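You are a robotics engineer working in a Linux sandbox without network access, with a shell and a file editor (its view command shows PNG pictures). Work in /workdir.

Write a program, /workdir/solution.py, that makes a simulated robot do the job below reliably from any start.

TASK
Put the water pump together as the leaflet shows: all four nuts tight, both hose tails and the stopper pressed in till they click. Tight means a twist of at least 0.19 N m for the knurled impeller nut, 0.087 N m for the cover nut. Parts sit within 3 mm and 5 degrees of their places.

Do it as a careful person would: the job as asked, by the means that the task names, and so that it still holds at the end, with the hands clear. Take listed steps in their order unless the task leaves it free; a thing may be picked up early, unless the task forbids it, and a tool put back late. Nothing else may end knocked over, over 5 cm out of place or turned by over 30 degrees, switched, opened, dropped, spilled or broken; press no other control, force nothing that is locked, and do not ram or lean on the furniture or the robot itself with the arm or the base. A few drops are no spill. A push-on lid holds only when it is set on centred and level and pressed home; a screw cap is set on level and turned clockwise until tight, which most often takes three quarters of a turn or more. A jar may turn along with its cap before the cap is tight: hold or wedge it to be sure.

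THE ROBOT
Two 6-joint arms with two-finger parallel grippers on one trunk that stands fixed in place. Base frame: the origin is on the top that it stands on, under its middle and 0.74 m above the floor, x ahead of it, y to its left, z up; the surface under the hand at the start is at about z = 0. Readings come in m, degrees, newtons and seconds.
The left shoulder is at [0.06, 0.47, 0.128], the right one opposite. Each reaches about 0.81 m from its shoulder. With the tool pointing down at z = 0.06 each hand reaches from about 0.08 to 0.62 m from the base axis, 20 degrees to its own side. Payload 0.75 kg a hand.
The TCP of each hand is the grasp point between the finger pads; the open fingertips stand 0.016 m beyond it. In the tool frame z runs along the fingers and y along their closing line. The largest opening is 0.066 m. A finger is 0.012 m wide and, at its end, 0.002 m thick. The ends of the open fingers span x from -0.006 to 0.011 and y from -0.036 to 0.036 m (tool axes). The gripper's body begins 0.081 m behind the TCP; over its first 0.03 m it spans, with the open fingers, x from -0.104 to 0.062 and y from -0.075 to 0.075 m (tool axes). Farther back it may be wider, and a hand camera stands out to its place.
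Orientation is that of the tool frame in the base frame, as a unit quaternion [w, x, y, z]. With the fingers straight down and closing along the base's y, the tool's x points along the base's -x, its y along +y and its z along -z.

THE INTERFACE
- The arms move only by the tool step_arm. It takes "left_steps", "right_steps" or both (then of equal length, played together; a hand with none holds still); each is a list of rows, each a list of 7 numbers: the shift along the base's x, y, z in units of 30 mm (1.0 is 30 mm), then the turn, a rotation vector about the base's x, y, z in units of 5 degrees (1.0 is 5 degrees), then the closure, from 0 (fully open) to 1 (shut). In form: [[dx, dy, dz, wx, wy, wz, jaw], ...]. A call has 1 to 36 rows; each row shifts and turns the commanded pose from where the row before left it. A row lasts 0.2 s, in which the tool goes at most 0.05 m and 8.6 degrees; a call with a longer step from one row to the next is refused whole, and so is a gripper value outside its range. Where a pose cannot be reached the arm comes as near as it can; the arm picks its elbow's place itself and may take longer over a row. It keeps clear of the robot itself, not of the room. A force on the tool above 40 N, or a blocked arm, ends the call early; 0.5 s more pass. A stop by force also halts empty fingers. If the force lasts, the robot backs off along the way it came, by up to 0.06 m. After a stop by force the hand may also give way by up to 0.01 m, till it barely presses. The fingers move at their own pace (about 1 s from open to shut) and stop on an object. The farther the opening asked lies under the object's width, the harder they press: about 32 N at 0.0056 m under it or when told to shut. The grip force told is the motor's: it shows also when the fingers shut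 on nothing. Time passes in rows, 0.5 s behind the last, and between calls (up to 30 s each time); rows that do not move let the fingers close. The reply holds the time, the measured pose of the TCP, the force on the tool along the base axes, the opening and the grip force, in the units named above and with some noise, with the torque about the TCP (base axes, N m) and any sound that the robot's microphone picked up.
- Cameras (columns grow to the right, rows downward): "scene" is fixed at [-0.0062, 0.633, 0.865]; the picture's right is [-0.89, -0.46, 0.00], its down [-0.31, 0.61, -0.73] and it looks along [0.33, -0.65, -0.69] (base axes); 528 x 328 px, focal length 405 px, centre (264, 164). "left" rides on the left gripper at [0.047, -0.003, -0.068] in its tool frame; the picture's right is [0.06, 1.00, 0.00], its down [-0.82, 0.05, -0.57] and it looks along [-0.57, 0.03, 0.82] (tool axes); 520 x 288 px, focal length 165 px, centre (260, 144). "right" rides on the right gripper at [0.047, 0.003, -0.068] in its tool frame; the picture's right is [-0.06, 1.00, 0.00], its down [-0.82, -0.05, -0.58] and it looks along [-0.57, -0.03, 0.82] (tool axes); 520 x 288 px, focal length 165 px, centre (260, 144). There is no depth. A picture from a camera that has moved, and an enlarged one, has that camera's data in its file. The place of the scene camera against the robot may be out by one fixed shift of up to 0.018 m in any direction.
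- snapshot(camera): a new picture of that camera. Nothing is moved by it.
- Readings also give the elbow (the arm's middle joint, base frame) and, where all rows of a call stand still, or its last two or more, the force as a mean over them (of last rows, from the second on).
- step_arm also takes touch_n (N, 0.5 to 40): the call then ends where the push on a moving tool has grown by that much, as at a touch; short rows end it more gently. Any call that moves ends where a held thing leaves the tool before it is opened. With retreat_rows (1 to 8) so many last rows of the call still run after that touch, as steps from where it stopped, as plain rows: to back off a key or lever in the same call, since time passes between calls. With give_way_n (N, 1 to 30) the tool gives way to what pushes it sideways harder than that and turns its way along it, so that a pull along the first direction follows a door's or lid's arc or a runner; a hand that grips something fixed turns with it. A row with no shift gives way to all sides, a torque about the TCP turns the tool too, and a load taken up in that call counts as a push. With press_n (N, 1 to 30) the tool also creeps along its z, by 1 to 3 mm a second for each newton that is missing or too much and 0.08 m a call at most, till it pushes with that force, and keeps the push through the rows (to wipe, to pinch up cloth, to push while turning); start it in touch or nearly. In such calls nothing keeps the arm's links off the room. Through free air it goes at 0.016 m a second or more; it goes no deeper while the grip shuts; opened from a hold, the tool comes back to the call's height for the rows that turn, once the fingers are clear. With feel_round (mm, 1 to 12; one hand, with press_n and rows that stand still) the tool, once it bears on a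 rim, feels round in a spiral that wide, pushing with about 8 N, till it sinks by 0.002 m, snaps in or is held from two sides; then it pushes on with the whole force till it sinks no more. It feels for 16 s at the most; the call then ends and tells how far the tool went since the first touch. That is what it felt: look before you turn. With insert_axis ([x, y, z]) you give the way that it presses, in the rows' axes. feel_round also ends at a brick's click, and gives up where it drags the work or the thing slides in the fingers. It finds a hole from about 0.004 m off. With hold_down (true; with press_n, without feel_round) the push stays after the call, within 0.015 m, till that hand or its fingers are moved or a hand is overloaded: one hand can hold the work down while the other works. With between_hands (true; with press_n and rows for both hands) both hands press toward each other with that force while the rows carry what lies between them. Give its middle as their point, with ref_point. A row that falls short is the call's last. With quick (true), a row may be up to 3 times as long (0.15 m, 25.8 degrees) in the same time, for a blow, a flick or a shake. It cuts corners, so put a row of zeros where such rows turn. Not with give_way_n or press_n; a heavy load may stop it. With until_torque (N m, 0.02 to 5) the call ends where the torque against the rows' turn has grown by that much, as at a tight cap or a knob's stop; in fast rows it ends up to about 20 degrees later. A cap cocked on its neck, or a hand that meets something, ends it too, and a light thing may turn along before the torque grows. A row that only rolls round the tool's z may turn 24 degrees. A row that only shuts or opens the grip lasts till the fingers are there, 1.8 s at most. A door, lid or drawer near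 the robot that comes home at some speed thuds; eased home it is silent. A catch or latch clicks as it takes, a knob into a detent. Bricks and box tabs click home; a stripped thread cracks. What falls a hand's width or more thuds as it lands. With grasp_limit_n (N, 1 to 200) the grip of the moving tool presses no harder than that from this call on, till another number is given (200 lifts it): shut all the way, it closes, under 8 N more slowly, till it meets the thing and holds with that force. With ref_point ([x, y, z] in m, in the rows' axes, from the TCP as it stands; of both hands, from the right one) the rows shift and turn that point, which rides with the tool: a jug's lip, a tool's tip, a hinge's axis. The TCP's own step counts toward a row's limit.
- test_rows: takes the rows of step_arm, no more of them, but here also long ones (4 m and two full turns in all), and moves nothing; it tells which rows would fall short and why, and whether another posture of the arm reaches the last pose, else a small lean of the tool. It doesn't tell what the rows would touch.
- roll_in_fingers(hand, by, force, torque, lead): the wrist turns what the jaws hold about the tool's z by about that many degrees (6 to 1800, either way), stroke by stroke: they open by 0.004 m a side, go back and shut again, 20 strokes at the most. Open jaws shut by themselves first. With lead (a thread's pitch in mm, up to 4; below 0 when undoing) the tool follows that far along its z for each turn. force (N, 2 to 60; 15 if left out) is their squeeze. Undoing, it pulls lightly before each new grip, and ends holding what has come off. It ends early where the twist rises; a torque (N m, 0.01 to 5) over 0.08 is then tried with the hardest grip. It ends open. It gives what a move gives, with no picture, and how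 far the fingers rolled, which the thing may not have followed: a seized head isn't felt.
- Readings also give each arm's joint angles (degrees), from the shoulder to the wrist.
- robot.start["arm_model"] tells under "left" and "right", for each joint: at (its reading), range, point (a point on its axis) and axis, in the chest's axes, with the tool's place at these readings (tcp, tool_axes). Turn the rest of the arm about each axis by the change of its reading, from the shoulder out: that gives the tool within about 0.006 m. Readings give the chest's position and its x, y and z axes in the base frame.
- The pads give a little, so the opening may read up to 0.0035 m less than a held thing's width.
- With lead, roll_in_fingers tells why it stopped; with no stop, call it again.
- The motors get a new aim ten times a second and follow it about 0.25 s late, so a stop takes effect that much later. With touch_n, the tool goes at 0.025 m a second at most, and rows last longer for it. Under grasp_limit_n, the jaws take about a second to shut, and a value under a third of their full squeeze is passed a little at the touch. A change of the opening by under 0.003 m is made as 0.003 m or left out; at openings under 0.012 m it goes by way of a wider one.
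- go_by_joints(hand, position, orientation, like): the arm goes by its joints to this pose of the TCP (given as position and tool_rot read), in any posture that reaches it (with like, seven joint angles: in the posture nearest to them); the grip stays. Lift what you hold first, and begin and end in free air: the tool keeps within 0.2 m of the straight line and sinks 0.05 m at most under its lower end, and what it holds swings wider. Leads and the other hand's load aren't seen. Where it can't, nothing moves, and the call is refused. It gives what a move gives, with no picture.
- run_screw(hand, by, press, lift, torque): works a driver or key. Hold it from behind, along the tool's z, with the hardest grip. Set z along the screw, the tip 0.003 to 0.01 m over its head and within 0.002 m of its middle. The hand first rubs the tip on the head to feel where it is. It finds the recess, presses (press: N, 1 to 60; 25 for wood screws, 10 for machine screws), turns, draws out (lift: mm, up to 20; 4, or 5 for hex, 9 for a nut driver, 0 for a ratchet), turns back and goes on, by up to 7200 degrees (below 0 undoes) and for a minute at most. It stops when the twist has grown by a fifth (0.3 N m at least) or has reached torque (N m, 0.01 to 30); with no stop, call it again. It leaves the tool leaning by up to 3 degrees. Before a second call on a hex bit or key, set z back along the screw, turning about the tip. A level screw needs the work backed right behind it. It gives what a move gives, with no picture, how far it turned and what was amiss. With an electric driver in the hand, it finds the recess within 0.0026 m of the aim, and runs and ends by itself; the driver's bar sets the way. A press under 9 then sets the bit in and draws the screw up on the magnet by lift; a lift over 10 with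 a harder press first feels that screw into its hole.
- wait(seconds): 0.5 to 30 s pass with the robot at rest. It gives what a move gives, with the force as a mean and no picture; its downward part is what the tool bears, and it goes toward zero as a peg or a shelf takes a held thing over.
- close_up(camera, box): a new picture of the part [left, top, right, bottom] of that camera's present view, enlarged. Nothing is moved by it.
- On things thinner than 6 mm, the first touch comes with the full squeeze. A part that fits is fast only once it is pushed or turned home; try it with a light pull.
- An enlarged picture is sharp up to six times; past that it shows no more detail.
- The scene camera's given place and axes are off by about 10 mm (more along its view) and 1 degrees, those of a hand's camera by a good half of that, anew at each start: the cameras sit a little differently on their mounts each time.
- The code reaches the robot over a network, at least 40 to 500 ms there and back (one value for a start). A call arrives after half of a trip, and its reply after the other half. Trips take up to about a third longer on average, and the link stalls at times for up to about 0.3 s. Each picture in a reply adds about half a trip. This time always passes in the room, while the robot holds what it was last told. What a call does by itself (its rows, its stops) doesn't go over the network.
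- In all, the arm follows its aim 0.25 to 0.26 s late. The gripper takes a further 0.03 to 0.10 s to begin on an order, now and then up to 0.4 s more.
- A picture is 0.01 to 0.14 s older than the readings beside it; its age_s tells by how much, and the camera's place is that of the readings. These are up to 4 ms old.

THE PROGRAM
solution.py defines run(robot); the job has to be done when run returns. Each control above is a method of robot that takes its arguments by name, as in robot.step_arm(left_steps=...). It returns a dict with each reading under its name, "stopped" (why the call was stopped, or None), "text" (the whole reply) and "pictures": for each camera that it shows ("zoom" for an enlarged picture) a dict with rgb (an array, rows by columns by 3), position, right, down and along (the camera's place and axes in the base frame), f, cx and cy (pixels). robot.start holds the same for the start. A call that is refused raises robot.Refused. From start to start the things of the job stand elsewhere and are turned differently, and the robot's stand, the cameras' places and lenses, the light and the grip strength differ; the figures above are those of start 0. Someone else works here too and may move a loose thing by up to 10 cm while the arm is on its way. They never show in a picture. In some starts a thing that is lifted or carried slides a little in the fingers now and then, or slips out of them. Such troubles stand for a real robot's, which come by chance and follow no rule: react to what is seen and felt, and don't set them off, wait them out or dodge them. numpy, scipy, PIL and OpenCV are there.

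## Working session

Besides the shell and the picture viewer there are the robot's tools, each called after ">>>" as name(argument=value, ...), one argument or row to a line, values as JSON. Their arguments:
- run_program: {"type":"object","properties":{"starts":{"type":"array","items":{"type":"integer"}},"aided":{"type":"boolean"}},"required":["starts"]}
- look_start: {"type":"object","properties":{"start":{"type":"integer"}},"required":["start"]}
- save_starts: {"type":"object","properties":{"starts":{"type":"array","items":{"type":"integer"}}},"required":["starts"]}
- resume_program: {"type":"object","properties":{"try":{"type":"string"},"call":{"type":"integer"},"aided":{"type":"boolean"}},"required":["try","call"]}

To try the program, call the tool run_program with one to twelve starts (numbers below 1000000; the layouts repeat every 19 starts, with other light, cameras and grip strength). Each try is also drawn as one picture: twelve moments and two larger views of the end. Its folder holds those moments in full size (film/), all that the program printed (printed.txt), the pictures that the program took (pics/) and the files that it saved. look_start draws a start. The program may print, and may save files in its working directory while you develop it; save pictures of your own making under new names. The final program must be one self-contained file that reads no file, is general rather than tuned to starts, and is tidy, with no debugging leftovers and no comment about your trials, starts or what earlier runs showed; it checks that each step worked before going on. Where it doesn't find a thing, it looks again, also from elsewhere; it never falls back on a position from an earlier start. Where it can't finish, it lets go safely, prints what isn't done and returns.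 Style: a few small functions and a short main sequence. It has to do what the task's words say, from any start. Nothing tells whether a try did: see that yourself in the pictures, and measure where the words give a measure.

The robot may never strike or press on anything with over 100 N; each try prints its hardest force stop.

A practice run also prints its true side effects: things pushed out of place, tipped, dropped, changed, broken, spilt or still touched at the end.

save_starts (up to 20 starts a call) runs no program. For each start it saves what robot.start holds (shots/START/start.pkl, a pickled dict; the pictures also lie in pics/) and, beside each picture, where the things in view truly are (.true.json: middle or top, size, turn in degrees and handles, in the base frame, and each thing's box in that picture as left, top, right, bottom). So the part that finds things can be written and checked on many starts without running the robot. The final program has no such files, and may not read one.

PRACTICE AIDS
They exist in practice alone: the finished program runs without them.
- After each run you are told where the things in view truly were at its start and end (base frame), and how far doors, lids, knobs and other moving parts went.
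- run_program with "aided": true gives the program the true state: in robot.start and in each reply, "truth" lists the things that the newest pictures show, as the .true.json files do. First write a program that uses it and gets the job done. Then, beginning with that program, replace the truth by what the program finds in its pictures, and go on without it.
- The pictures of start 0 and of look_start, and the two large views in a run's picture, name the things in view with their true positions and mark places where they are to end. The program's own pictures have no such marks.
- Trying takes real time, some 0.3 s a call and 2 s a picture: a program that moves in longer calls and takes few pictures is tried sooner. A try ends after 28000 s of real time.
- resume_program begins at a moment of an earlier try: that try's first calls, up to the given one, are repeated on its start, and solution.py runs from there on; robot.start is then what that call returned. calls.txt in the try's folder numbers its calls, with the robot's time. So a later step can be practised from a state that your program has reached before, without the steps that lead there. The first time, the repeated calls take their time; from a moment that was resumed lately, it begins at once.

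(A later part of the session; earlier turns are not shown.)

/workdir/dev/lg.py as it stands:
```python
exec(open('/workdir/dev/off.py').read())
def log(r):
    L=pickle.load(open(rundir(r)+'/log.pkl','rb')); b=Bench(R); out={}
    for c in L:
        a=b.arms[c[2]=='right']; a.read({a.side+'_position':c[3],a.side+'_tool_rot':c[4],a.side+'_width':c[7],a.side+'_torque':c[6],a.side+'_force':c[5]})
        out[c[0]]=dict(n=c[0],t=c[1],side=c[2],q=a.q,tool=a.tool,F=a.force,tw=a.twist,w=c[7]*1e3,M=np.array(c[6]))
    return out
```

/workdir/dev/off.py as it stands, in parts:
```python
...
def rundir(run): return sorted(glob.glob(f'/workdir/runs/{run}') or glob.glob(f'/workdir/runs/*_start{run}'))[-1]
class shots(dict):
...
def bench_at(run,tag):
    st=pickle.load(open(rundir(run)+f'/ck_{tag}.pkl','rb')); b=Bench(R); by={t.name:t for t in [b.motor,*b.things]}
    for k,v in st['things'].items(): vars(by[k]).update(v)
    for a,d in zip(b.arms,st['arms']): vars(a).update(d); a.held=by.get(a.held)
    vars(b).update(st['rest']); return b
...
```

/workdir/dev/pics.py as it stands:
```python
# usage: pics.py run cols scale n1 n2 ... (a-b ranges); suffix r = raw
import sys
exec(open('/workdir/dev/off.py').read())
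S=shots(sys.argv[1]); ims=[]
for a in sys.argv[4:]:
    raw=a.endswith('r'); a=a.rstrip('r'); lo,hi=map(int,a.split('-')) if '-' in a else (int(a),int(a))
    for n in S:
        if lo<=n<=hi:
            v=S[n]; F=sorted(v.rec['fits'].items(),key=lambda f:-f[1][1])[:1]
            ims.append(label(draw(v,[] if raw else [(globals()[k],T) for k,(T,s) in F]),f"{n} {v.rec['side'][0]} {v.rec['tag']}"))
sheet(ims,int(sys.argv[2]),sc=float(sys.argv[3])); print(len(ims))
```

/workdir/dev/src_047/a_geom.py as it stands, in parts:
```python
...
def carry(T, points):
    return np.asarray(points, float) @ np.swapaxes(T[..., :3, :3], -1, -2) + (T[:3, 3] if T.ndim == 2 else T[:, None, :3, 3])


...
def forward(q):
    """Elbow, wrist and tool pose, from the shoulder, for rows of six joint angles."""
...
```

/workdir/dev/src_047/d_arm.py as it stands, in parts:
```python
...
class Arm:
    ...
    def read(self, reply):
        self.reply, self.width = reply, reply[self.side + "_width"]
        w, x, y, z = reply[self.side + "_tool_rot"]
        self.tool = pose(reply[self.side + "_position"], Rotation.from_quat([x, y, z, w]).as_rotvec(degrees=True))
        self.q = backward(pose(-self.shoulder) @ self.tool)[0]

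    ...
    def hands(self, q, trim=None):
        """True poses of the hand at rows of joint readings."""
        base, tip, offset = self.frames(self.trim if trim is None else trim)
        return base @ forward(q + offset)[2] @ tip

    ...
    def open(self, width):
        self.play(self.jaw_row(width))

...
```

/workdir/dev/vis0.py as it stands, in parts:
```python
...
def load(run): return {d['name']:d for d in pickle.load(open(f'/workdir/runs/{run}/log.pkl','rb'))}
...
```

```bash
cd /workdir; for s in 86 87 88 89 90 91 92 93 94 95 96; do echo -n "$s: "; grep -E 'STOP|out of reach' runs/047_start$s/trace.txt | sed -E 's/^ *([0-9]+) +STOP step_arm stopped in row ([0-9]+) \((.)[a-z]+ hand\): the (held|force)[^;]*;.*/\1 \4 r\2/; s/^ *([0-9]+) +TEXT.*out of reach[^(]*\(row [0-9]+: (.{18}).*/\1 reach(\2)/' | cut -c1-60 | tr '\n' ';'; echo; done; W=130 dev/tr 95 1243 1325 'no place|come_clear|examine|sweep|release|recognise (shaft|imp|str)|TEXT|arrive'
```

```text
86: 
87: 217 held r15;
88: 915 reach(joint 6 at its end);1225 force r2;1342 force r1;
89:  555  STOP step_arm stopped in row 10 (left hand): the arm w;557 force r7;560 force r4;561 force r5;562 force r7;563 force r7;
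90: 335 reach(the arm would meet);430 reach(the arm would meet);597 force r5;634 force r10;
91: 
92: 1280 force r1;
93: 440 held r11;486 held r11;584 held r11;609 held r11;829 held r2;862 held r2;
94: 534 held r9;
95: 1260 reach(the arm would meet);1306 reach(the arm would meet);1322 reach(the arm would meet);1343 reach(the arm would meet);1365 reach(the arm would meet);1387 reach(the arm would meet);1407 reach(the arm would meet);1427 reach(the arm would meet);1449 reach(the arm would meet);
96: 925 force r11;
1245 see_on_seat r stopper 0.95 [0 0.1 0.5 -0.2 -0.2] true[2 -3 0] tilt 0/0
1251 = True 278.1/0 283.4/-8 270.0/-1 268.0/-6 268.8/0 269.0/3 241.7/1 244.0/1 238.7/8 238.5/10 237.4/25 271.0/-8
1251 inspect stopper
1254 sight r cover 24 0.82 [0 0.1 -0.4 0 0.1] true[2 -2 0] tilt 0/0
1255 see_on_seat r stopper 0.95 [0 -0.2 0.1 -0.4 0.1] true[2 -3 0] tilt 0/0
1255 CK 10 t 3057.1 real 3568
1255 #### black hose tail
1255 plan black hose tail 0 right lean 45/45 tip [2.8 0 18.2] open 38
1255 pick black hose tail
1259 sight r black hose tail 24 0.72 [0.3 -0.9 0.7 -0.5 -0.8] true[-1 1 0] tilt 90/90
1260 !! play Failed('the right hand lost its hold or fell short')
1275 recognise black hose tail [175.8 -350.8] 603 2 0.68 [171.1 -346.8 13.1] true[-1 0 1] tilt 90/90
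1275 plan black hose tail 0.333 right lean 45/45 tip [-2.8 0 18.2] open 38
1275 pick black hose tail
1280 sight r black hose tail 24 0.71 [0.1 -0.9 0.6 -0.1 -0.4] true[-1 1 0] tilt 90/90
1300 recognise black hose tail [169.7 -345.8] 715 2 0.60 [170.9 -347.6 13.4] true[-1 1 1] tilt 90/90
1300 plan black hose tail 0.667 right lean 46/45 tip [1.4 0 19.6] open 38
1300 pick black hose tail
1305 sight r black hose tail 24 0.71 [0.4 -0.1 0.2 0.4 -0.3] true[-1 1 0] tilt 90/90
1306 !! play Failed('the right hand lost its hold or fell short')
1316 recognise black hose tail [176.2 -350.7] 601 2 0.69 [171.2 -346.6 13.1] true[-1 0 1] tilt 90/90
1316 plan black hose tail 1 right lean 45/45 tip [-1.4 0 19.6] open 38
1316 pick black hose tail
1321 sight r black hose tail 24 0.71 [0 -1.1 0.6 -0.1 -0.4] true[-1 1 1] tilt 90/90
1322 !! play Failed('the right hand lost its hold or fell short')
```

```bash
cd /workdir; W=130 dev/tr 93 385 470 'no place|come_clear|examine|sweep|release|TEXT|sight . motor'; W=130 dev/tr 89 505 556 'no place|come_clear|examine|sweep|release|TEXT|arrive'
```

```text
 418 !! turn Failed('the fingers have slipped off the impeller nut')
 424 secure impeller nut
 424 inspect impeller nut
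 428 see_on_seat r impeller nut 0.80 [-0.5 -1.1 0.2 0.4 -0.1] true[7 2 0] tilt 0/0
 428 screw impeller nut
 428 stroke_plan impeller nut left lean 0 stroke 64
 434 arrive l [0.8 0.1 -2.4] x2
 435 see_on_seat l impeller nut 0.71 [-0.7 -0.3 0.8 0.5 -0.2] true[7 1 -1] tilt 0/0
 438 arrive l [-0.1 0.6 -0.1] x2
 440 STOP step_arm stopped in row 11 (left hand): the held thing left the tool; the commanded pose is now the measured one
 440 !! play Failed('the left hand lost its hold or fell short')
 446 secure impeller nut
 446 inspect impeller nut
 452 see_on_seat r impeller nut 0.78 [-0.3 -1.2 0.6 0.4 -0.2] true[7 1 -1] tilt 0/0
 452 screw impeller nut
 452 stroke_plan impeller nut left lean 0 stroke 64
 457 arrive l [-0.2 -0.7 -1.1] x1
 458 see_on_seat l impeller nut 0.74 [-0.4 -0.2 1 0.2 -0.3] true[7 1 -1] tilt 0/0
 463 arrive l [-0.4 0 0.1] x4
 465 !! turn Failed('the fingers have slipped off the impeller nut')
 505 sight l motor 24 0.86 [0.1 -0.4 -0.2 -0.1 0] 
 506 see_on_seat l gasket 0.93 [-0.9 -0.2 0 0 -0.1] true[2 -2 1] tilt 0/0
 506 CK 5 t 1180.7 real 1213
 506 #### cover
 506 plan cover 0 right lean 0/0 tip [0 0 53.5] open 74 RELAY [218.7 -109 12]
 506 pick cover
 512 sight r cover 24 0.76 [0.1 0.3 0.3 0.1 -0.1] true[0 -3 -2] tilt 0/0
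 514 sight r cover 24 0.79 [0 -0.2 -0.6 0 0.2] true[0 -3 -1] tilt 0/0
 519 shut r 200 61.7
 521 sight r cover 24 0.77 [0.2 0 0.1 -0.1 0] true[-1 -2 -1] tilt 1/0
 521 set_down r
 529 touch_down r 4.62 80.3/-3 80.5/0 80.5/4 80.4/7
 532 plan cover 0 left lean 16/15 tip [1 0 53.6] open 74 RELAY [241.2 226.9 12]
 532 pick cover
 539 sight l cover 24 0.88 [-2.4 0.8 0.8 0.9 -0.1] true[2 -2 -2] tilt 0/0
 544 sight l cover 24 0.84 [0.1 -0.4 0.3 0 0] true[2 -1 -2] tilt 0/0
 552 shut l 200 61.7
 554 sight l cover 24 0.84 [-0.1 -0.7 -0.4 -0.2 0.1] true[2 -1 -1] tilt 0/0
 554 set_down l
 555 STOP step_arm stopped in row 10 (left hand): the arm was blocked; the commanded pose is now the measured one
 555 !! play HeldUp('the left arm was held up')
 555 !! travel Failed(HeldUp('the left arm was held up'))
 556 set_down l
```

```bash
cd /workdir; export OMP_NUM_THREADS=1; cat > /tmp/x.py <<'E'
exec(open('/workdir/dev/lg.py').read())
L=log('93')
print(' '.join(f"{n}:{L[n]['w']:.0f}/{L[n]['tw']*100:.0f}/{L[n]['tool'][2,3]*1e3:.1f}/{L[n]['F'][2]:.0f}" for n in L if 360<n<420 and (n%3==0 or n>405)))
print(' '.join(f"{n}:{L[n]['w']:.0f}/{L[n]['tw']*100:.0f}/{L[n]['tool'][2,3]*1e3:.1f}/{L[n]['F'][2]:.0f}" for n in L if 436<n<441 or 461<n<466))
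L=log('89')
for n in range(552,564):
    if n in L: print(n,L[n]['side'][0],L[n]['q'].round(),(L[n]['tool'][:3,3]*1e3).round(),L[n]['F'].round(),L[n]['w'])
b=bench_at('89','5'); print(b.leaflet[0][:3,3],b.leaflet[2])
E
python3 /tmp/x.py; W=130 dev/tr 93 335 375 'no place|come_clear|examine|sweep|release|TEXT|sight . motor'|tail -9; grep -h 'would meet' runs/047_start{95,90}/trace.txt | cut -c1-220 | sed -n '1p;10p'; ls runs/047_start89/film | tail -3; python3 dev/pics.py 93 3 0.6 427-435
```

```text
363:30/-5/327.6/6 369:66/-3/321.4/6 372:41/3/233.5/0 375:33/2/233.8/4 378:33/5/194.9/-3 381:33/0/196.1/-1 384:25/3/193.5/-0 387:25/4/195.5/7 390:25/5/194.4/-1 393:25/5/194.2/0 396:24/6/194.2/-3 399:23/6/195.0/-4 402:23/6/194.9/-2 405:23/3/195.9/-4 406:25/10/195.9/-2 407:24/6/195.6/-4 408:25/4/193.6/-6 409:25/8/196.4/-11 410:24/7/196.0/-0 411:25/7/195.6/-1 412:24/5/195.0/1 413:23/3/196.1/-1 414:25/5/196.4/-0 415:24/8/196.0/0 416:23/9/194.5/1 417:24/5/194.4/-2 418:17/16/194.3/-1 419:17/8/194.4/10
437:33/0/196.0/-4 438:33/-0/194.9/-1 439:33/-1/195.3/-0 440:18/-2/195.7/4 462:33/-2/194.5/-5 463:33/-1/194.7/1 464:33/4/197.4/-3 465:17/12/196.3/14
552 l [-78.  56.  38.   7.  73. 139.] [ 213. -108.   85.] [ 0. -2. -0.] 61.699999999999996
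553 l [-77.  56.  32.   7.  80. 140.] [ 213. -108.  120.] [ -3.   7. -10.] 61.699999999999996
555 l [-74.  56.  26.   7.  76. 140.] [ 254. -124.  158.] [-2. 12. -8.] 61.699999999999996
556 l [-74.  56.  26.   7.  76. 140.] [ 254. -123.  158.] [ -6.  20. -10.] 61.699999999999996
557 l [-72.  56.  25.   7.  73. 140.] [ 276. -131.  171.] [ 2. -2. -3.] 61.699999999999996
558 r [-12. -22.  92.  -0.  95.   0.] [ 273. -515.  321.] [0. 0. 0.] 66.0
559 r [-12. -22.  92.  -0.  95.   0.] [ 273. -515.  321.] [1. 1. 0.] 66.0
560 l [-69.  56.  30.   6.  73. 134.] [ 303. -104.  135.] [ -8.  19. -10.] 61.699999999999996
561 l [-69.  56.  31.   6.  72. 134.] [ 306. -104.  132.] [ -7.  21. -10.] 61.699999999999996
562 l [-67.  56.  31.   6.  70. 133.] [ 322. -103.  133.] [ -9.  19. -10.] 61.699999999999996
563 l [-65.  56.  31.   5.  72. 128.] [340. -90. 134.] [-3.  6. -5.] 61.699999999999996
[0.5  0.2  0.01] (0.1, np.float64(0.2392825681107123), 0.16)
 359 sight l impeller nut 24 0.62 [-0.6 0.1 -0.5 0.2 0] true[6 0 -2] tilt 0/0
 359 probe l impeller nut [0 0 0] True [0.7 0 -1.7 1 -0.1] F[1.3 -1.4 9]
 362 secure impeller nut
 362 inspect impeller nut
 367 see_on_seat r impeller nut 0.84 [-0.6 -1.3 7.8 0.2 -0.2] true[7 2 -1] tilt 0/0
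 367 screw impeller nut
 367 stroke_plan impeller nut left lean 0 stroke 64
 373 arrive l [0.4 -0.6 -1] x2
 374 see_on_seat l impeller nut 0.69 [-0.4 -0.1 8.4 0.1 -0.2] true[7 1 -2] tilt 0/0
1260  TEXT right hand out of reach, approached as far as the arm can: row 3 (row 3: the arm would meet the robot's body; short by 0.003 m and 0.0 degrees) 
 335  TEXT left hand out of reach, approached as far as the arm can: row 4 (row 4: the arm would meet the robot's body; short by 0.007 m and 1.0 degrees) 
09_995s.png
10_1166s.png
11_1334s.png
4
```

View /workdir/runs/047_start89/film.png

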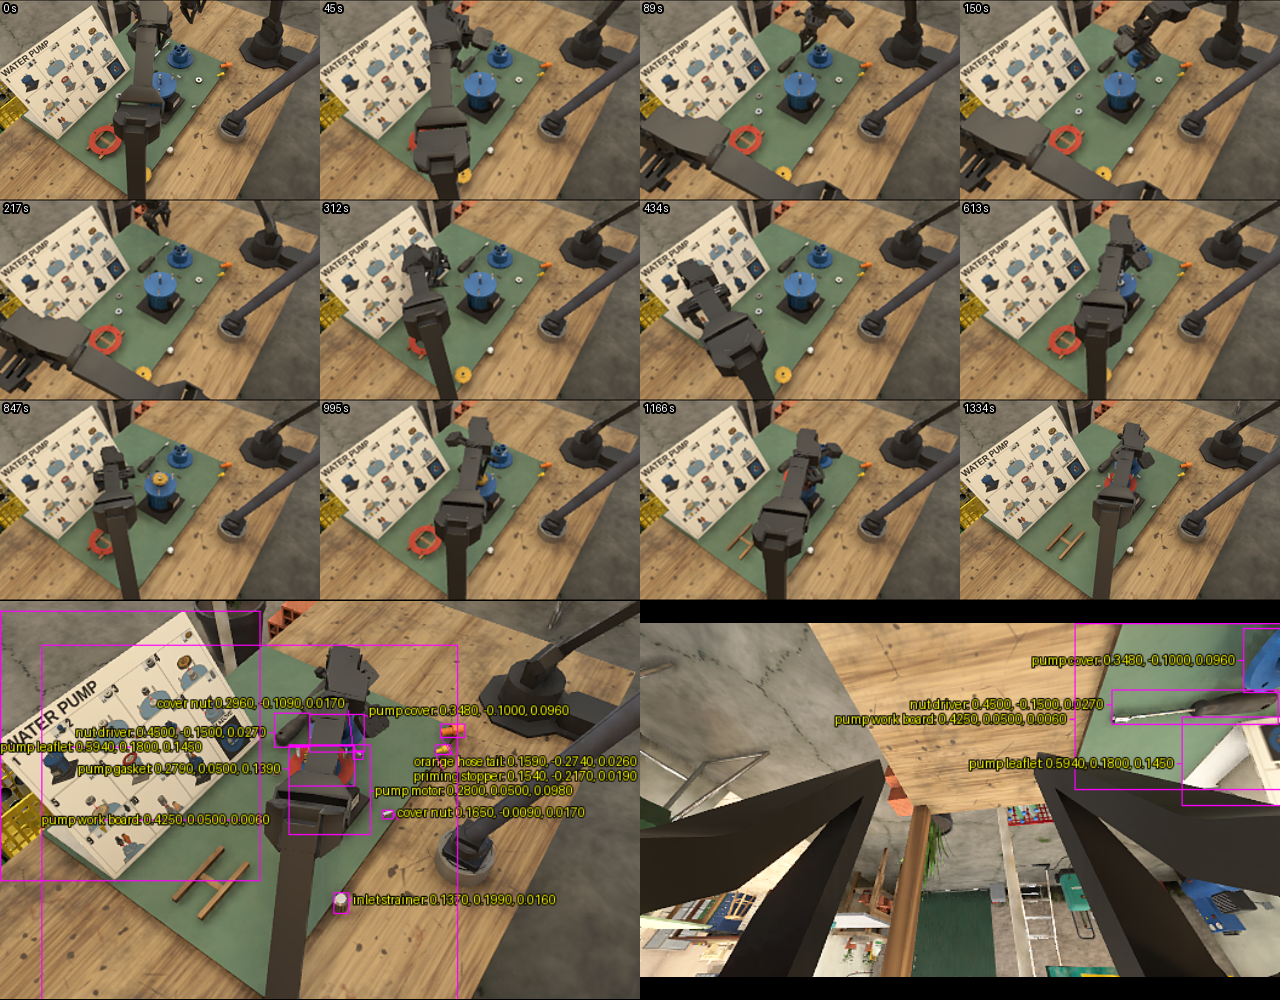

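```bash
cd /workdir; export OMP_NUM_THREADS=1; cat > /tmp/x.py <<'E'
exec(open('/workdir/dev/lg.py').read())
for d in sorted(glob.glob('runs/04[467]_*')):
    try: L=log(d[5:])
    except Exception: continue
    C=[c for c in L.values()]; seg=[]; out=[]
    for a,c in zip(C,C[1:]):
        if 59<c['w']<63.5 and 59<a['w']<63.5 and a['side']==c['side']:
            e,w,T=forward(c['q']); h=lambda p:np.hypot(*p[:2]); lever=h(.4*e[0]+.6*w[0]+T[0,:3,3])/2
            seg.append((lever,h(T[0,:3,3]),c['q'][1]-a['q'][1],c['F'][2]))
        elif seg:
            s=np.array(seg); out.append(f"{a['side'][0]} lift {s[0,0]:.3f}/{s[0,1]:.2f} dq{s[0,2]:.1f} F{s[0,3]:.0f} end {s[-1,0]:.3f}/{s[-1,1]:.2f} n{len(s)}"); seg=[]
    if any(float(o.split()[2][:5])>.45 or float(o.split()[6][:5])>.46 for o in out): print(d[5:],' | '.join(out))
E
python3 /tmp/x.py; python3 - <<'E'
import pickle
TR=pickle.load(open('/workdir/dev/truths.pkl','rb'))
print([ (k,[round(x*100) for x in [t for t in TR[k] if t['name']=='pump motor'][0]['centre'][:2]],[[round(x*100) for x in t['centre'][:2]] for t in TR[k] if t['name']=='pump cover']) for k in range(19)])
E
```

```text
044_start39 r lift 0.289/0.35 dq-2.4 F-11 end 0.351/0.41 n9 | l lift 0.519/0.63 dq-0.2 F-12 end 0.519/0.63 n17 | l lift 0.519/0.62 dq-0.0 F-10 end 0.519/0.63 n14 | l lift 0.518/0.62 dq-0.0 F-11 end 0.519/0.63 n15 | l lift 0.517/0.62 dq-0.1 F-12 end 0.518/0.62 n16 | l lift 0.517/0.62 dq-0.3 F-11 end 0.405/0.49 n36
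044_start41 r lift 0.314/0.37 dq-2.5 F-10 end 0.382/0.43 n9 | l lift 0.502/0.60 dq-0.7 F-12 end 0.409/0.49 n24
044_start43 r lift 0.228/0.27 dq-2.6 F-13 end 0.385/0.45 n7 | r lift 0.391/0.46 dq-0.6 F-12 end 0.318/0.37 n7 | l lift 0.563/0.67 dq1.0 F-9 end 0.564/0.67 n15 | l lift 0.562/0.67 dq1.3 F-9 end 0.565/0.67 n6 | l lift 0.568/0.67 dq-0.2 F-5 end 0.566/0.67 n5
044_start47 r lift 0.278/0.34 dq-2.1 F-11 end 0.447/0.50 n9 | l lift 0.466/0.53 dq-0.8 F-12 end 0.343/0.42 n28
047_start89 r lift 0.341/0.40 dq-1.6 F-12 end 0.339/0.39 n10 | l lift 0.515/0.60 dq-0.3 F-10 end 0.534/0.64 n4
047_start90 r lift 0.322/0.37 dq-2.1 F-11 end 0.334/0.39 n2 | r lift 0.318/0.38 dq-2.0 F-12 end 0.346/0.40 n12 | l lift 0.518/0.61 dq-0.5 F-11 end 0.406/0.49 n2 | l lift 0.251/0.31 dq-3.0 F-13 end 0.400/0.47 n25
047_start96 r lift 0.286/0.34 dq-2.5 F-12 end 0.365/0.42 n11 | l lift 0.484/0.53 dq-0.2 F-10 end 0.423/0.49 n18
[(0, [33, -15], [[36, -42]]), (1, [33, 5], [[32, -24]]), (2, [33, -15], [[35, -52]]), (3, [33, 5], [[37, -27]]), (4, [33, 0], [[37, -34]]), (5, [33, 5], [[36, -31]]), (6, [28, 0], [[21, -32]]), (7, [23, 0], [[30, -26]]), (8, [28, 0], [[35, -36]]), (9, [33, 15], [[29, -22]]), (10, [33, -5], [[36, -37]]), (11, [28, 0], [[30, -31]]), (12, [28, -5], [[33, -32]]), (13, [28, 5], [[35, -20]]), (14, [28, 5], [[35, -22]]), (15, [33, -5], [[30, -34]]), (16, [33, 5], [[19, -25]]), (17, [28, 0], [[21, -33]]), (18, [28, 0], [[35, -26]])]
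```

```bash
cd /workdir; export OMP_NUM_THREADS=1; cat > /tmp/x.py <<'E'
exec(open('/workdir/dev/lg.py').read())
import re
for st in '86 89 90 91 93 94 95 96'.split():
    L=log(st); b=bench_at(st,'3'); tr=open(rundir(st)+'/trace.txt').read().split('\n'); S=shots(st)
    i=next(i for i,l in enumerate(tr) if 'stroke_plan impeller' in l); n0=next(int(l.split()[0]) for l in tr[i:] if 'see_on_seat' in l); n1=next(int(l.split()[0]) for l in tr[i:] if ' = ' in l or '!!' in l)
    s=S.get(n0); a=b.arms[s['side']=='right']; T=s['fits']['KNURLED'][0]; M=S.get(max(k for k in S if k<n0))['fits']['MOTOR'][0]
    C=[L[n] for n in L if n0<n<=n1 and L[n]['w']<28]; H=a.hands(np.array([c['q'] for c in C])); P=carry(inv(H),[np.r_[T[:2,3],M[2,3]+.037]])[:,0]*1e3
    print(st,tr[i].split('nut')[1],'q',C[0]['q'].round(),'n',len(C))
    k=np.linspace(0,len(C)-1,9).astype(int)
    for nm,v in (('x',P[:,0]),('y',P[:,1]),('z',P[:,2]),('w',np.array([c['w'] for c in C]))): print('  ',nm,' '.join('%.1f'%x for x in v[k]),end='')
    print()
E
python3 /tmp/x.py
```

```text
86  right lean 0 stroke 64 q [56. 42. 41.  1. 99. 84.] n 50
   x -1.7 -2.5 -3.1 -2.9 -2.7 -2.2 -8.6 -2.1 -2.6   y -0.5 -0.5 -0.6 -0.6 -0.3 -0.4 -1.1 0.5 0.1   z 0.6 1.0 2.0 2.1 3.1 2.8 2.1 2.1 1.4   w 24.7 25.0 23.4 23.4 25.1 23.8 23.2 24.8 23.2
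89  left lean 0 stroke 64 q [-62.  34.  54.  -2.  91. -73.] n 49
   x -1.0 -1.6 -2.2 -1.2 -2.7 -3.5 -11.0 -3.6 -2.4   y 0.1 0.6 0.2 0.2 0.2 0.1 0.3 0.5 1.0   z 1.6 2.7 2.4 2.1 2.9 2.7 1.7 1.7 1.8   w 23.4 23.4 23.4 23.4 23.4 23.4 22.3 23.6 23.5
90  left lean 0 stroke 64 q [-62.  36.  52.   0.  95. -66.] n 44
   x -3.7 -3.3 -3.3 -3.2 -2.1 -2.6 -1.7 -1.6 -2.9   y -0.6 -0.4 -0.3 -0.6 -0.4 -0.3 -0.2 0.5 0.5   z 2.2 2.3 1.5 1.3 1.9 1.7 2.6 2.5 2.9   w 24.9 25.2 23.5 23.5 24.1 25.2 25.2 24.9 23.8
91  right lean 0 stroke 64 q [ 56.  40.  43.   3.  96. 131.] n 53
   x -3.9 -4.1 -3.3 -3.3 -3.4 -3.2 -4.4 -12.2 -13.3   y -0.7 -0.6 -0.4 -0.4 -0.5 -0.4 -0.1 1.1 0.2   z 3.0 2.3 -0.3 1.0 0.5 0.8 2.8 3.5 4.0   w 23.6 25.1 23.6 23.9 25.1 25.1 23.6 18.3 17.4
93  left lean 0 stroke 64 q [-66.  45.  35.   1.  96. -81.] n 37
   x -2.2 -2.2 -4.0 -2.8 -3.1 -3.4 -2.7 -4.2 -15.3   y -0.0 -0.1 -0.1 -0.1 -0.3 0.1 -0.3 -0.2 -0.2   z 2.5 -0.1 -0.9 1.0 2.9 2.8 3.2 2.9 1.2   w 24.4 23.4 23.6 25.2 25.2 24.0 24.8 23.4 17.2
94  right lean 0 stroke 64 q [ 64.  48.  30.  -0. 103.   9.] n 48
   x -1.7 -0.9 -1.1 -1.8 -2.0 -1.4 -1.2 -2.0 -1.4   y 0.0 -0.0 0.1 0.1 0.2 0.1 0.0 0.3 0.2   z 3.0 3.8 -0.5 1.3 3.3 1.2 1.8 3.9 3.3   w 23.3 23.7 25.2 23.7 25.2 23.3 23.7 23.3 22.9
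95  right lean 0 stroke 64 q [50. 23. 71. -1. 86. 31.] n 46
   x -1.2 -2.1 -1.4 -2.4 -1.7 -1.3 -2.2 -1.9 -2.6   y -0.1 -0.1 -0.0 -0.2 -0.3 -0.0 -0.2 0.3 0.3   z 2.4 1.7 1.4 1.2 1.2 0.9 1.0 1.1 1.3   w 23.4 23.4 25.0 25.4 23.4 25.0 25.0 23.0 23.0
96  left lean 0 stroke 64 q [-56.  40.  43.  -4.  97. 101.] n 40
   x -2.7 -2.7 -4.2 -2.2 -2.8 -3.0 -2.9 -3.1 -2.5   y -0.0 -0.4 -0.2 -0.4 -0.2 -0.0 -0.4 -0.3 0.7   z 4.1 3.8 1.5 2.1 1.6 1.6 1.1 1.2 1.7   w 23.4 25.2 23.7 23.4 23.4 24.0 23.7 23.4 23.1
```

View /tmp/v.png

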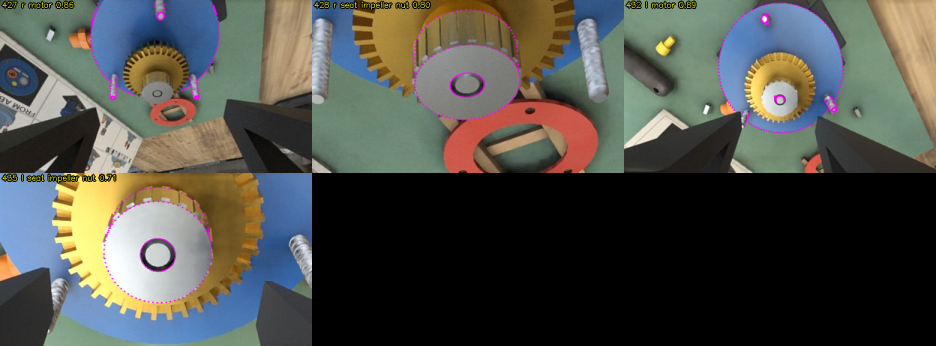

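```bash
cd /workdir; export OMP_NUM_THREADS=1; grep -h -A1 'tighten . impeller' runs/047_*/trace.txt | grep ' = ' | sed -E 's/ +/ /g' | cut -c1-150; cat > /tmp/x.py <<'E'
exec(open('/workdir/dev/lg.py').read())
for st in '86 87 90 91 93 94 95 96'.split():
    L=log(st); b=bench_at(st,'6'); tr=open(rundir(st)+'/trace.txt').read().split('\n'); S=shots(st)
    for i in [i for i,l in enumerate(tr) if 'stroke_plan cover' in l]:
        n0=next(int(l.split()[0]) for l in tr[i:] if 'see_on_seat' in l); n1=next(int(l.split()[0]) for l in tr[i:] if ' = ' in l or '!! turn' in l or '!! play' in l); nt=next((int(l.split()[0]) for l in tr[i:] if 'tighten' in l),9999)
        s=S.get(n0); a=b.arms[s['side']=='right']; T=s['fits']['NUT'][0]
        C=[L[n] for n in L if n0<n<=n1 and L[n]['w']<14]; H=a.hands(np.array([c['q'] for c in C])); P=carry(inv(H),[np.r_[T[:2,3],.1605]])[:,0]*1e3
        tw=np.array([c['tw'] for c in C])*100
        print(st,tr[i].split('nut')[1].replace('stroke ','').replace('lean ',''),'n',len(C),max(n1-nt,0),'x',np.percentile(P[:,0],[0,50,100]).round(1),'z',np.percentile(P[:,2],[50,100]).round(1),'w',min(c['w'] for c in C).__round__(1),'free',np.median(tw[:25]).round(),'top',np.sort(tw)[-5:].round().astype(int))
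E
python3 /tmp/x.py | sed -E 's/ +/ /g'
```

```text
 552 = True 24 -6 13 43 25 12 11 46 20 11 6 50 0
 469 = True -2 20 42 44 14 1 25 53 19 3 17 53 5
 546 = True 33 19 9 6 42 52 54 50 -2
 483 = True 26 10 6 40 47 23 11 3 29 42 19 10 28 26 16 -13 33 50 0
 478 = True 12 14 50 13 -3 48 11 -6 50 0
 513 = True 12 18 52 15 6 54 15 4 45 5
 455 = True 52 50 47 -1
86 1 right 20 48 n 55 19 x [-4.4 -2. 0.4] z [0.7 2.6] w 9.1 free -3.0 top [13 20 20 21 21]
86 2 left 15 48 n 60 19 x [-1.7 -0.8 0.1] z [-0.8 0.2] w 9.2 free 12.0 top [20 20 20 22 24]
86 3 right 15 48 n 61 16 x [-1.5 -0.6 0.1] z [-0.5 -0.2] w 9.4 free 11.0 top [24 24 26 26 29]
87 1 left 20 48 n 46 4 x [-9. -2.1 -0.9] z [0. 1.5] w 8.5 free 12.0 top [16 24 28 29 61]
87 2 left 15 48 n 67 25 x [-0.7 0.3 1.4] z [-0.9 0.3] w 9.2 free 11.0 top [20 21 22 23 23]
87 3 right 15 48 n 68 19 x [-1.2 -0.4 0.7] z [-1.1 -0.2] w 9.3 free 11.0 top [20 20 20 21 23]
90 1 left 15 48 n 64 30 x [-3.9 -3. -2.1] z [1.2 2. ] w 9.0 free 11.0 top [21 21 23 24 26]
90 2 left 20 48 n 53 10 x [0.1 1.3 2.2] z [-1.2 0.9] w 9.0 free 14.0 top [21 23 25 26 31]
90 3 right 15 48 n 62 19 x [-1.9 -1.2 -0. ] z [-0.4 0.7] w 9.3 free 10.0 top [19 20 21 22 24]
91 1 right 15 48 n 59 19 x [-4.7 -2.6 -0.4] z [-0.5 2.8] w 9.0 free 4.0 top [18 18 18 18 18]
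91 2 left 20 48 n 63 18 x [-2. -0. 1.3] z [-1.5 0.1] w 9.3 free 16.0 top [22 22 24 24 26]
91 3 right 15 48 n 82 43 x [-1.7 -0.5 0.4] z [-0.5 0.6] w 9.6 free 11.0 top [19 19 21 22 23]
93 1 right 15 48 n 55 8 x [-12. -3.1 -1.3] z [0.1 3.8] w 0.0 free 2.0 top [17 18 22 23 25]
93 1 right 15 48 n 5 5 x [-13.1 -6. -4.4] z [-3.7 -3. ] w 0.0 free 20.0 top [ 0 4 20 21 24]
93 1 left 15 48 n 7 7 x [-3.4 -2.6 -2.3] z [1.2 6.1] w 0.0 free 19.0 top [ 0 19 21 26 26]
93 1 left 15 48 n 9 10 x [-3. -2.9 -2.2] z [0.3 0.9] w 9.2 free 4.0 top [ 4 15 26 27 29]
93 2 left 15 48 n 61 16 x [-2.4 -0.9 0.1] z [-0.1 0.2] w 9.2 free 11.0 top [27 28 30 30 34]
93 3 right 15 48 n 96 55 x [-1.7 -0.4 0.7] z [-0.2 0.3] w 9.6 free 11.0 top [22 23 23 25 30]
94 1 left 20 48 n 58 19 x [-3.2 -1.9 -1.2] z [-0.1 2.1] w 10.4 free 9.0 top [23 24 26 27 28]
94 2 left 15 48 n 64 19 x [-1.5 -0.4 0.4] z [-0.6 0.2] w 9.2 free 12.0 top [30 30 31 32 35]
94 3 right 15 48 n 59 19 x [-0.8 0.5 1.3] z [-0. 0.6] w 9.6 free 12.0 top [17 20 22 23 25]
95 1 right 20 48 n 64 30 x [-3.7 -2.6 -1.2] z [-0. 0.9] w 9.0 free 19.0 top [21 21 22 24 28]
95 2 right 15 48 n 69 36 x [-3.7 -2.3 -1.4] z [-0.3 0.5] w 9.0 free 12.0 top [21 22 22 26 30]
95 3 right 15 48 n 50 14 x [-0.3 0.5 1.2] z [-0.2 0.4] w 9.4 free 11.0 top [24 24 24 28 29]
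96 1 left 15 48 n 52 9 x [-8.8 -2.9 -0.4] z [-0.5 3.6] w 8.1 free 12.0 top [23 24 27 27 29]
96 2 left 15 48 n 144 97 x [-0.7 -0.1 0.8] z [-1. 0.3] w 9.3 free 13.0 top [24 25 25 27 28]
96 3 right 20 48 n 86 43 x [-2. -0.6 0.7] z [-0.3 0.6] w 9.9 free 17.0 top [21 21 22 24 27]
```

```bash
cd /workdir; export OMP_NUM_THREADS=1; cat > /tmp/x.py <<'E'
exec(open('/workdir/dev/lg.py').read())
for st,ks in (('96',(1,2)),('95',(0,1)),('91',(0,2)),('93',(0,1,2,5)),('87',(0,)),('86',(0,))):
    L=log(st); tr=open(rundir(st)+'/trace.txt').read().split('\n'); S=shots(st)
    I=[i for i,l in enumerate(tr) if 'tighten' in l and 'cover' in l]
    for k in ks:
        i=I[k]; n0=int(tr[i].split()[0]); n1=next(int(l.split()[0]) for l in tr[i:] if ' = ' in l or '!! turn' in l or '!! play' in l)
        out=''; 
        for n in range(n0+1,n1):
            if L[n]['t']-L[n-1]['t']>2: out+='|'
            out+='%d'%round(L[n]['tw']*100)+('+' if L[n]['w']>10.9 else '-' if L[n]['w']<9.8 else ' ')
        h=next(l for l in tr[i:] if 'see_on_seat' in l).split('[')[1].split()[2]
        P=out.split('|'); print(st,k+1,'h',h,len(P)-1,'|'.join(P[-7:]))
E
python3 /tmp/x.py
```

```text
96 2 h -0.1 16 19 13 6 3 -3-4-|14 9 9 5 -2-0-|11 13 9 3 -3 6-|15 12 8 5 1 0-|19 7 12 3 -4 1-|20 13 10 2 0 1-|18 14 14 2 0 -2-
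96 3 h 0.5 7 21 12 16 11 2 17 |19 17 17 8 3 9 |12 13 12 13 8 8 |16 17 13 5 10 2 |21 19 16 14 8 1 |18 17 17 11 3 3 |21 17 18 17 2 4 
95 1 h -0.6 5 |-4-1-4-3-10-14-|3-4-6-9-12-14-|10 11 12 16 20 16 |-7 7-11-21-28-|7 4 0-5-21-24-
95 2 h -0.4 6 |2-1-4-10-6-8-|1-3-4-6-8-9-|1-3-6-6-8-16-|11-13-16-18 22 22 |5 0-2-19-30-|7 8 -1-6-21-26-
91 1 h -0.2 3 |18 18 13 7 2 2 |10 18 18 16 7 3 |17 18 12 10 9 1 
91 3 h -0.2 7 17 13 12 8 1 9-|15 18 12 9 5 2 |16 16 9 9 1 1 |21 15 10 10 6 4 |17 14 13 13 6 1 |19 15 13 15 8 1 |22 18 14 8 9 4 
93 1 h -0.6 2 |15-22-25 |6 23 17 18 
93 2 h -0.2 1 |0 24 20 21 
93 3 h -0.7 2 |-4-21-26-|-4-19-26-
93 6 h -0.1 9 14 12 14 5 2 14-|15 17 12 8 3 12-|11 12 11 11 0 12-|20 16 10 4 4 12-|7 16 16 10 2 9-|19 11 10 7 3 9-|19 17 10 5 3 6-
87 1 h 0.2 3 |24-|28-|29-
86 1 h -0.1 3 |13+7+2 0 8-21-|5 -5 -6 -2-7-20-|12+8+-1 -3 3-21-
```

```bash
cd /workdir; export OMP_NUM_THREADS=1; cat > /tmp/x.py <<'E'
exec(open('/workdir/dev/lg.py').read())
for st,ks in (('96',(1,)),('95',(0,1)),('91',(0,))):
    L=log(st); tr=open(rundir(st)+'/trace.txt').read().split('\n')
    I=[i for i,l in enumerate(tr) if 'tighten' in l and 'cover' in l]
    for k in ks:
        i=I[k]; n0=int(tr[i].split()[0]); n1=next(int(l.split()[0]) for l in tr[i:] if ' = ' in l or '!! turn' in l or '!! play' in l)
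        h0=[l for l in tr[:i] if 'see_on_seat' in l][-1]
        print(st,k+1,'h0',h0.split('[')[1].split()[2],'run:',' '.join('%d'%round(L[n]['tw']*100) for n in range(n0-24,n0+1)))
        out=''; 
        for n in range(n0+1,min(n1,n0+40)):
            if L[n]['t']-L[n-1]['t']>2: out+='|'
            out+='%d '%round(L[n]['tw']*100)
        print('   ',out,' w',' '.join('%.1f'%L[n]['w'] for n in range(n1-7,n1)))
E
python3 /tmp/x.py; grep -n "truth" dev/m[5-9].py dev/e[4-6].py | cut -c1-170 | head -8
```

```text
96 2 h0 6.4 run: 9 16 7 11 12 16 9 11 7 10 10 8 25 27 24 23 25 28 18 17 22 18 21 19 13
    |12 8 1 1 -7 17 |19 7 2 -2 0 14 |15 12 -1 0 -3 13 |14 6 5 1 -2 8 |19 7 4 4 3 10 |16 12 10 0 -2 11 |11 8 9   w 9.3 10.2 10.5 10.5 10.2 9.9 9.3
95 1 h0 4.8 run: 19 20 17 14 15 21 17 20 19 19 15 15 16 15 14 17 12 15 12 13 16 13 16 15 5
    |-4 1 4 3 10 14 |3 4 6 9 12 14 |10 11 12 16 20 16 |-7 7 11 21 28 |7 4 0 5 21 24   w 9.4 10.9 10.5 9.7 9.4 9.4 9.7
95 2 h0 4.6 run: 11 12 15 13 16 10 13 11 12 15 11 11 12 10 11 9 8 14 8 12 5 9 11 11 8
    |2 1 4 10 6 8 |1 3 4 6 8 9 |1 3 6 6 8 16 |11 13 16 18 22 22 |5 0 2 19 30 |7 8 -1 6 21 26   w 9.4 10.5 10.1 9.7 9.4 9.4 9.7
91 1 h0 5.5 run: 3 2 4 7 6 8 4 6 4 5 5 5 7 6 4 6 6 5 5 14 -3 -2 0 -1 1
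    |18 18 13 7 2 2 |10 18 18 16 7 3 |17 18 12 10 9 1   w 10.2 9.9 10.2 10.5 10.5 10.5 10.2
dev/m9.py:3:    b=Bench(Counted(robot)); b.things=make_things(); from_truth(b,TRUTH)
dev/e4.py:3:    M=np.array(truth(robot.start,'pump motor')[0]['centre']); M[2]=0.15
```

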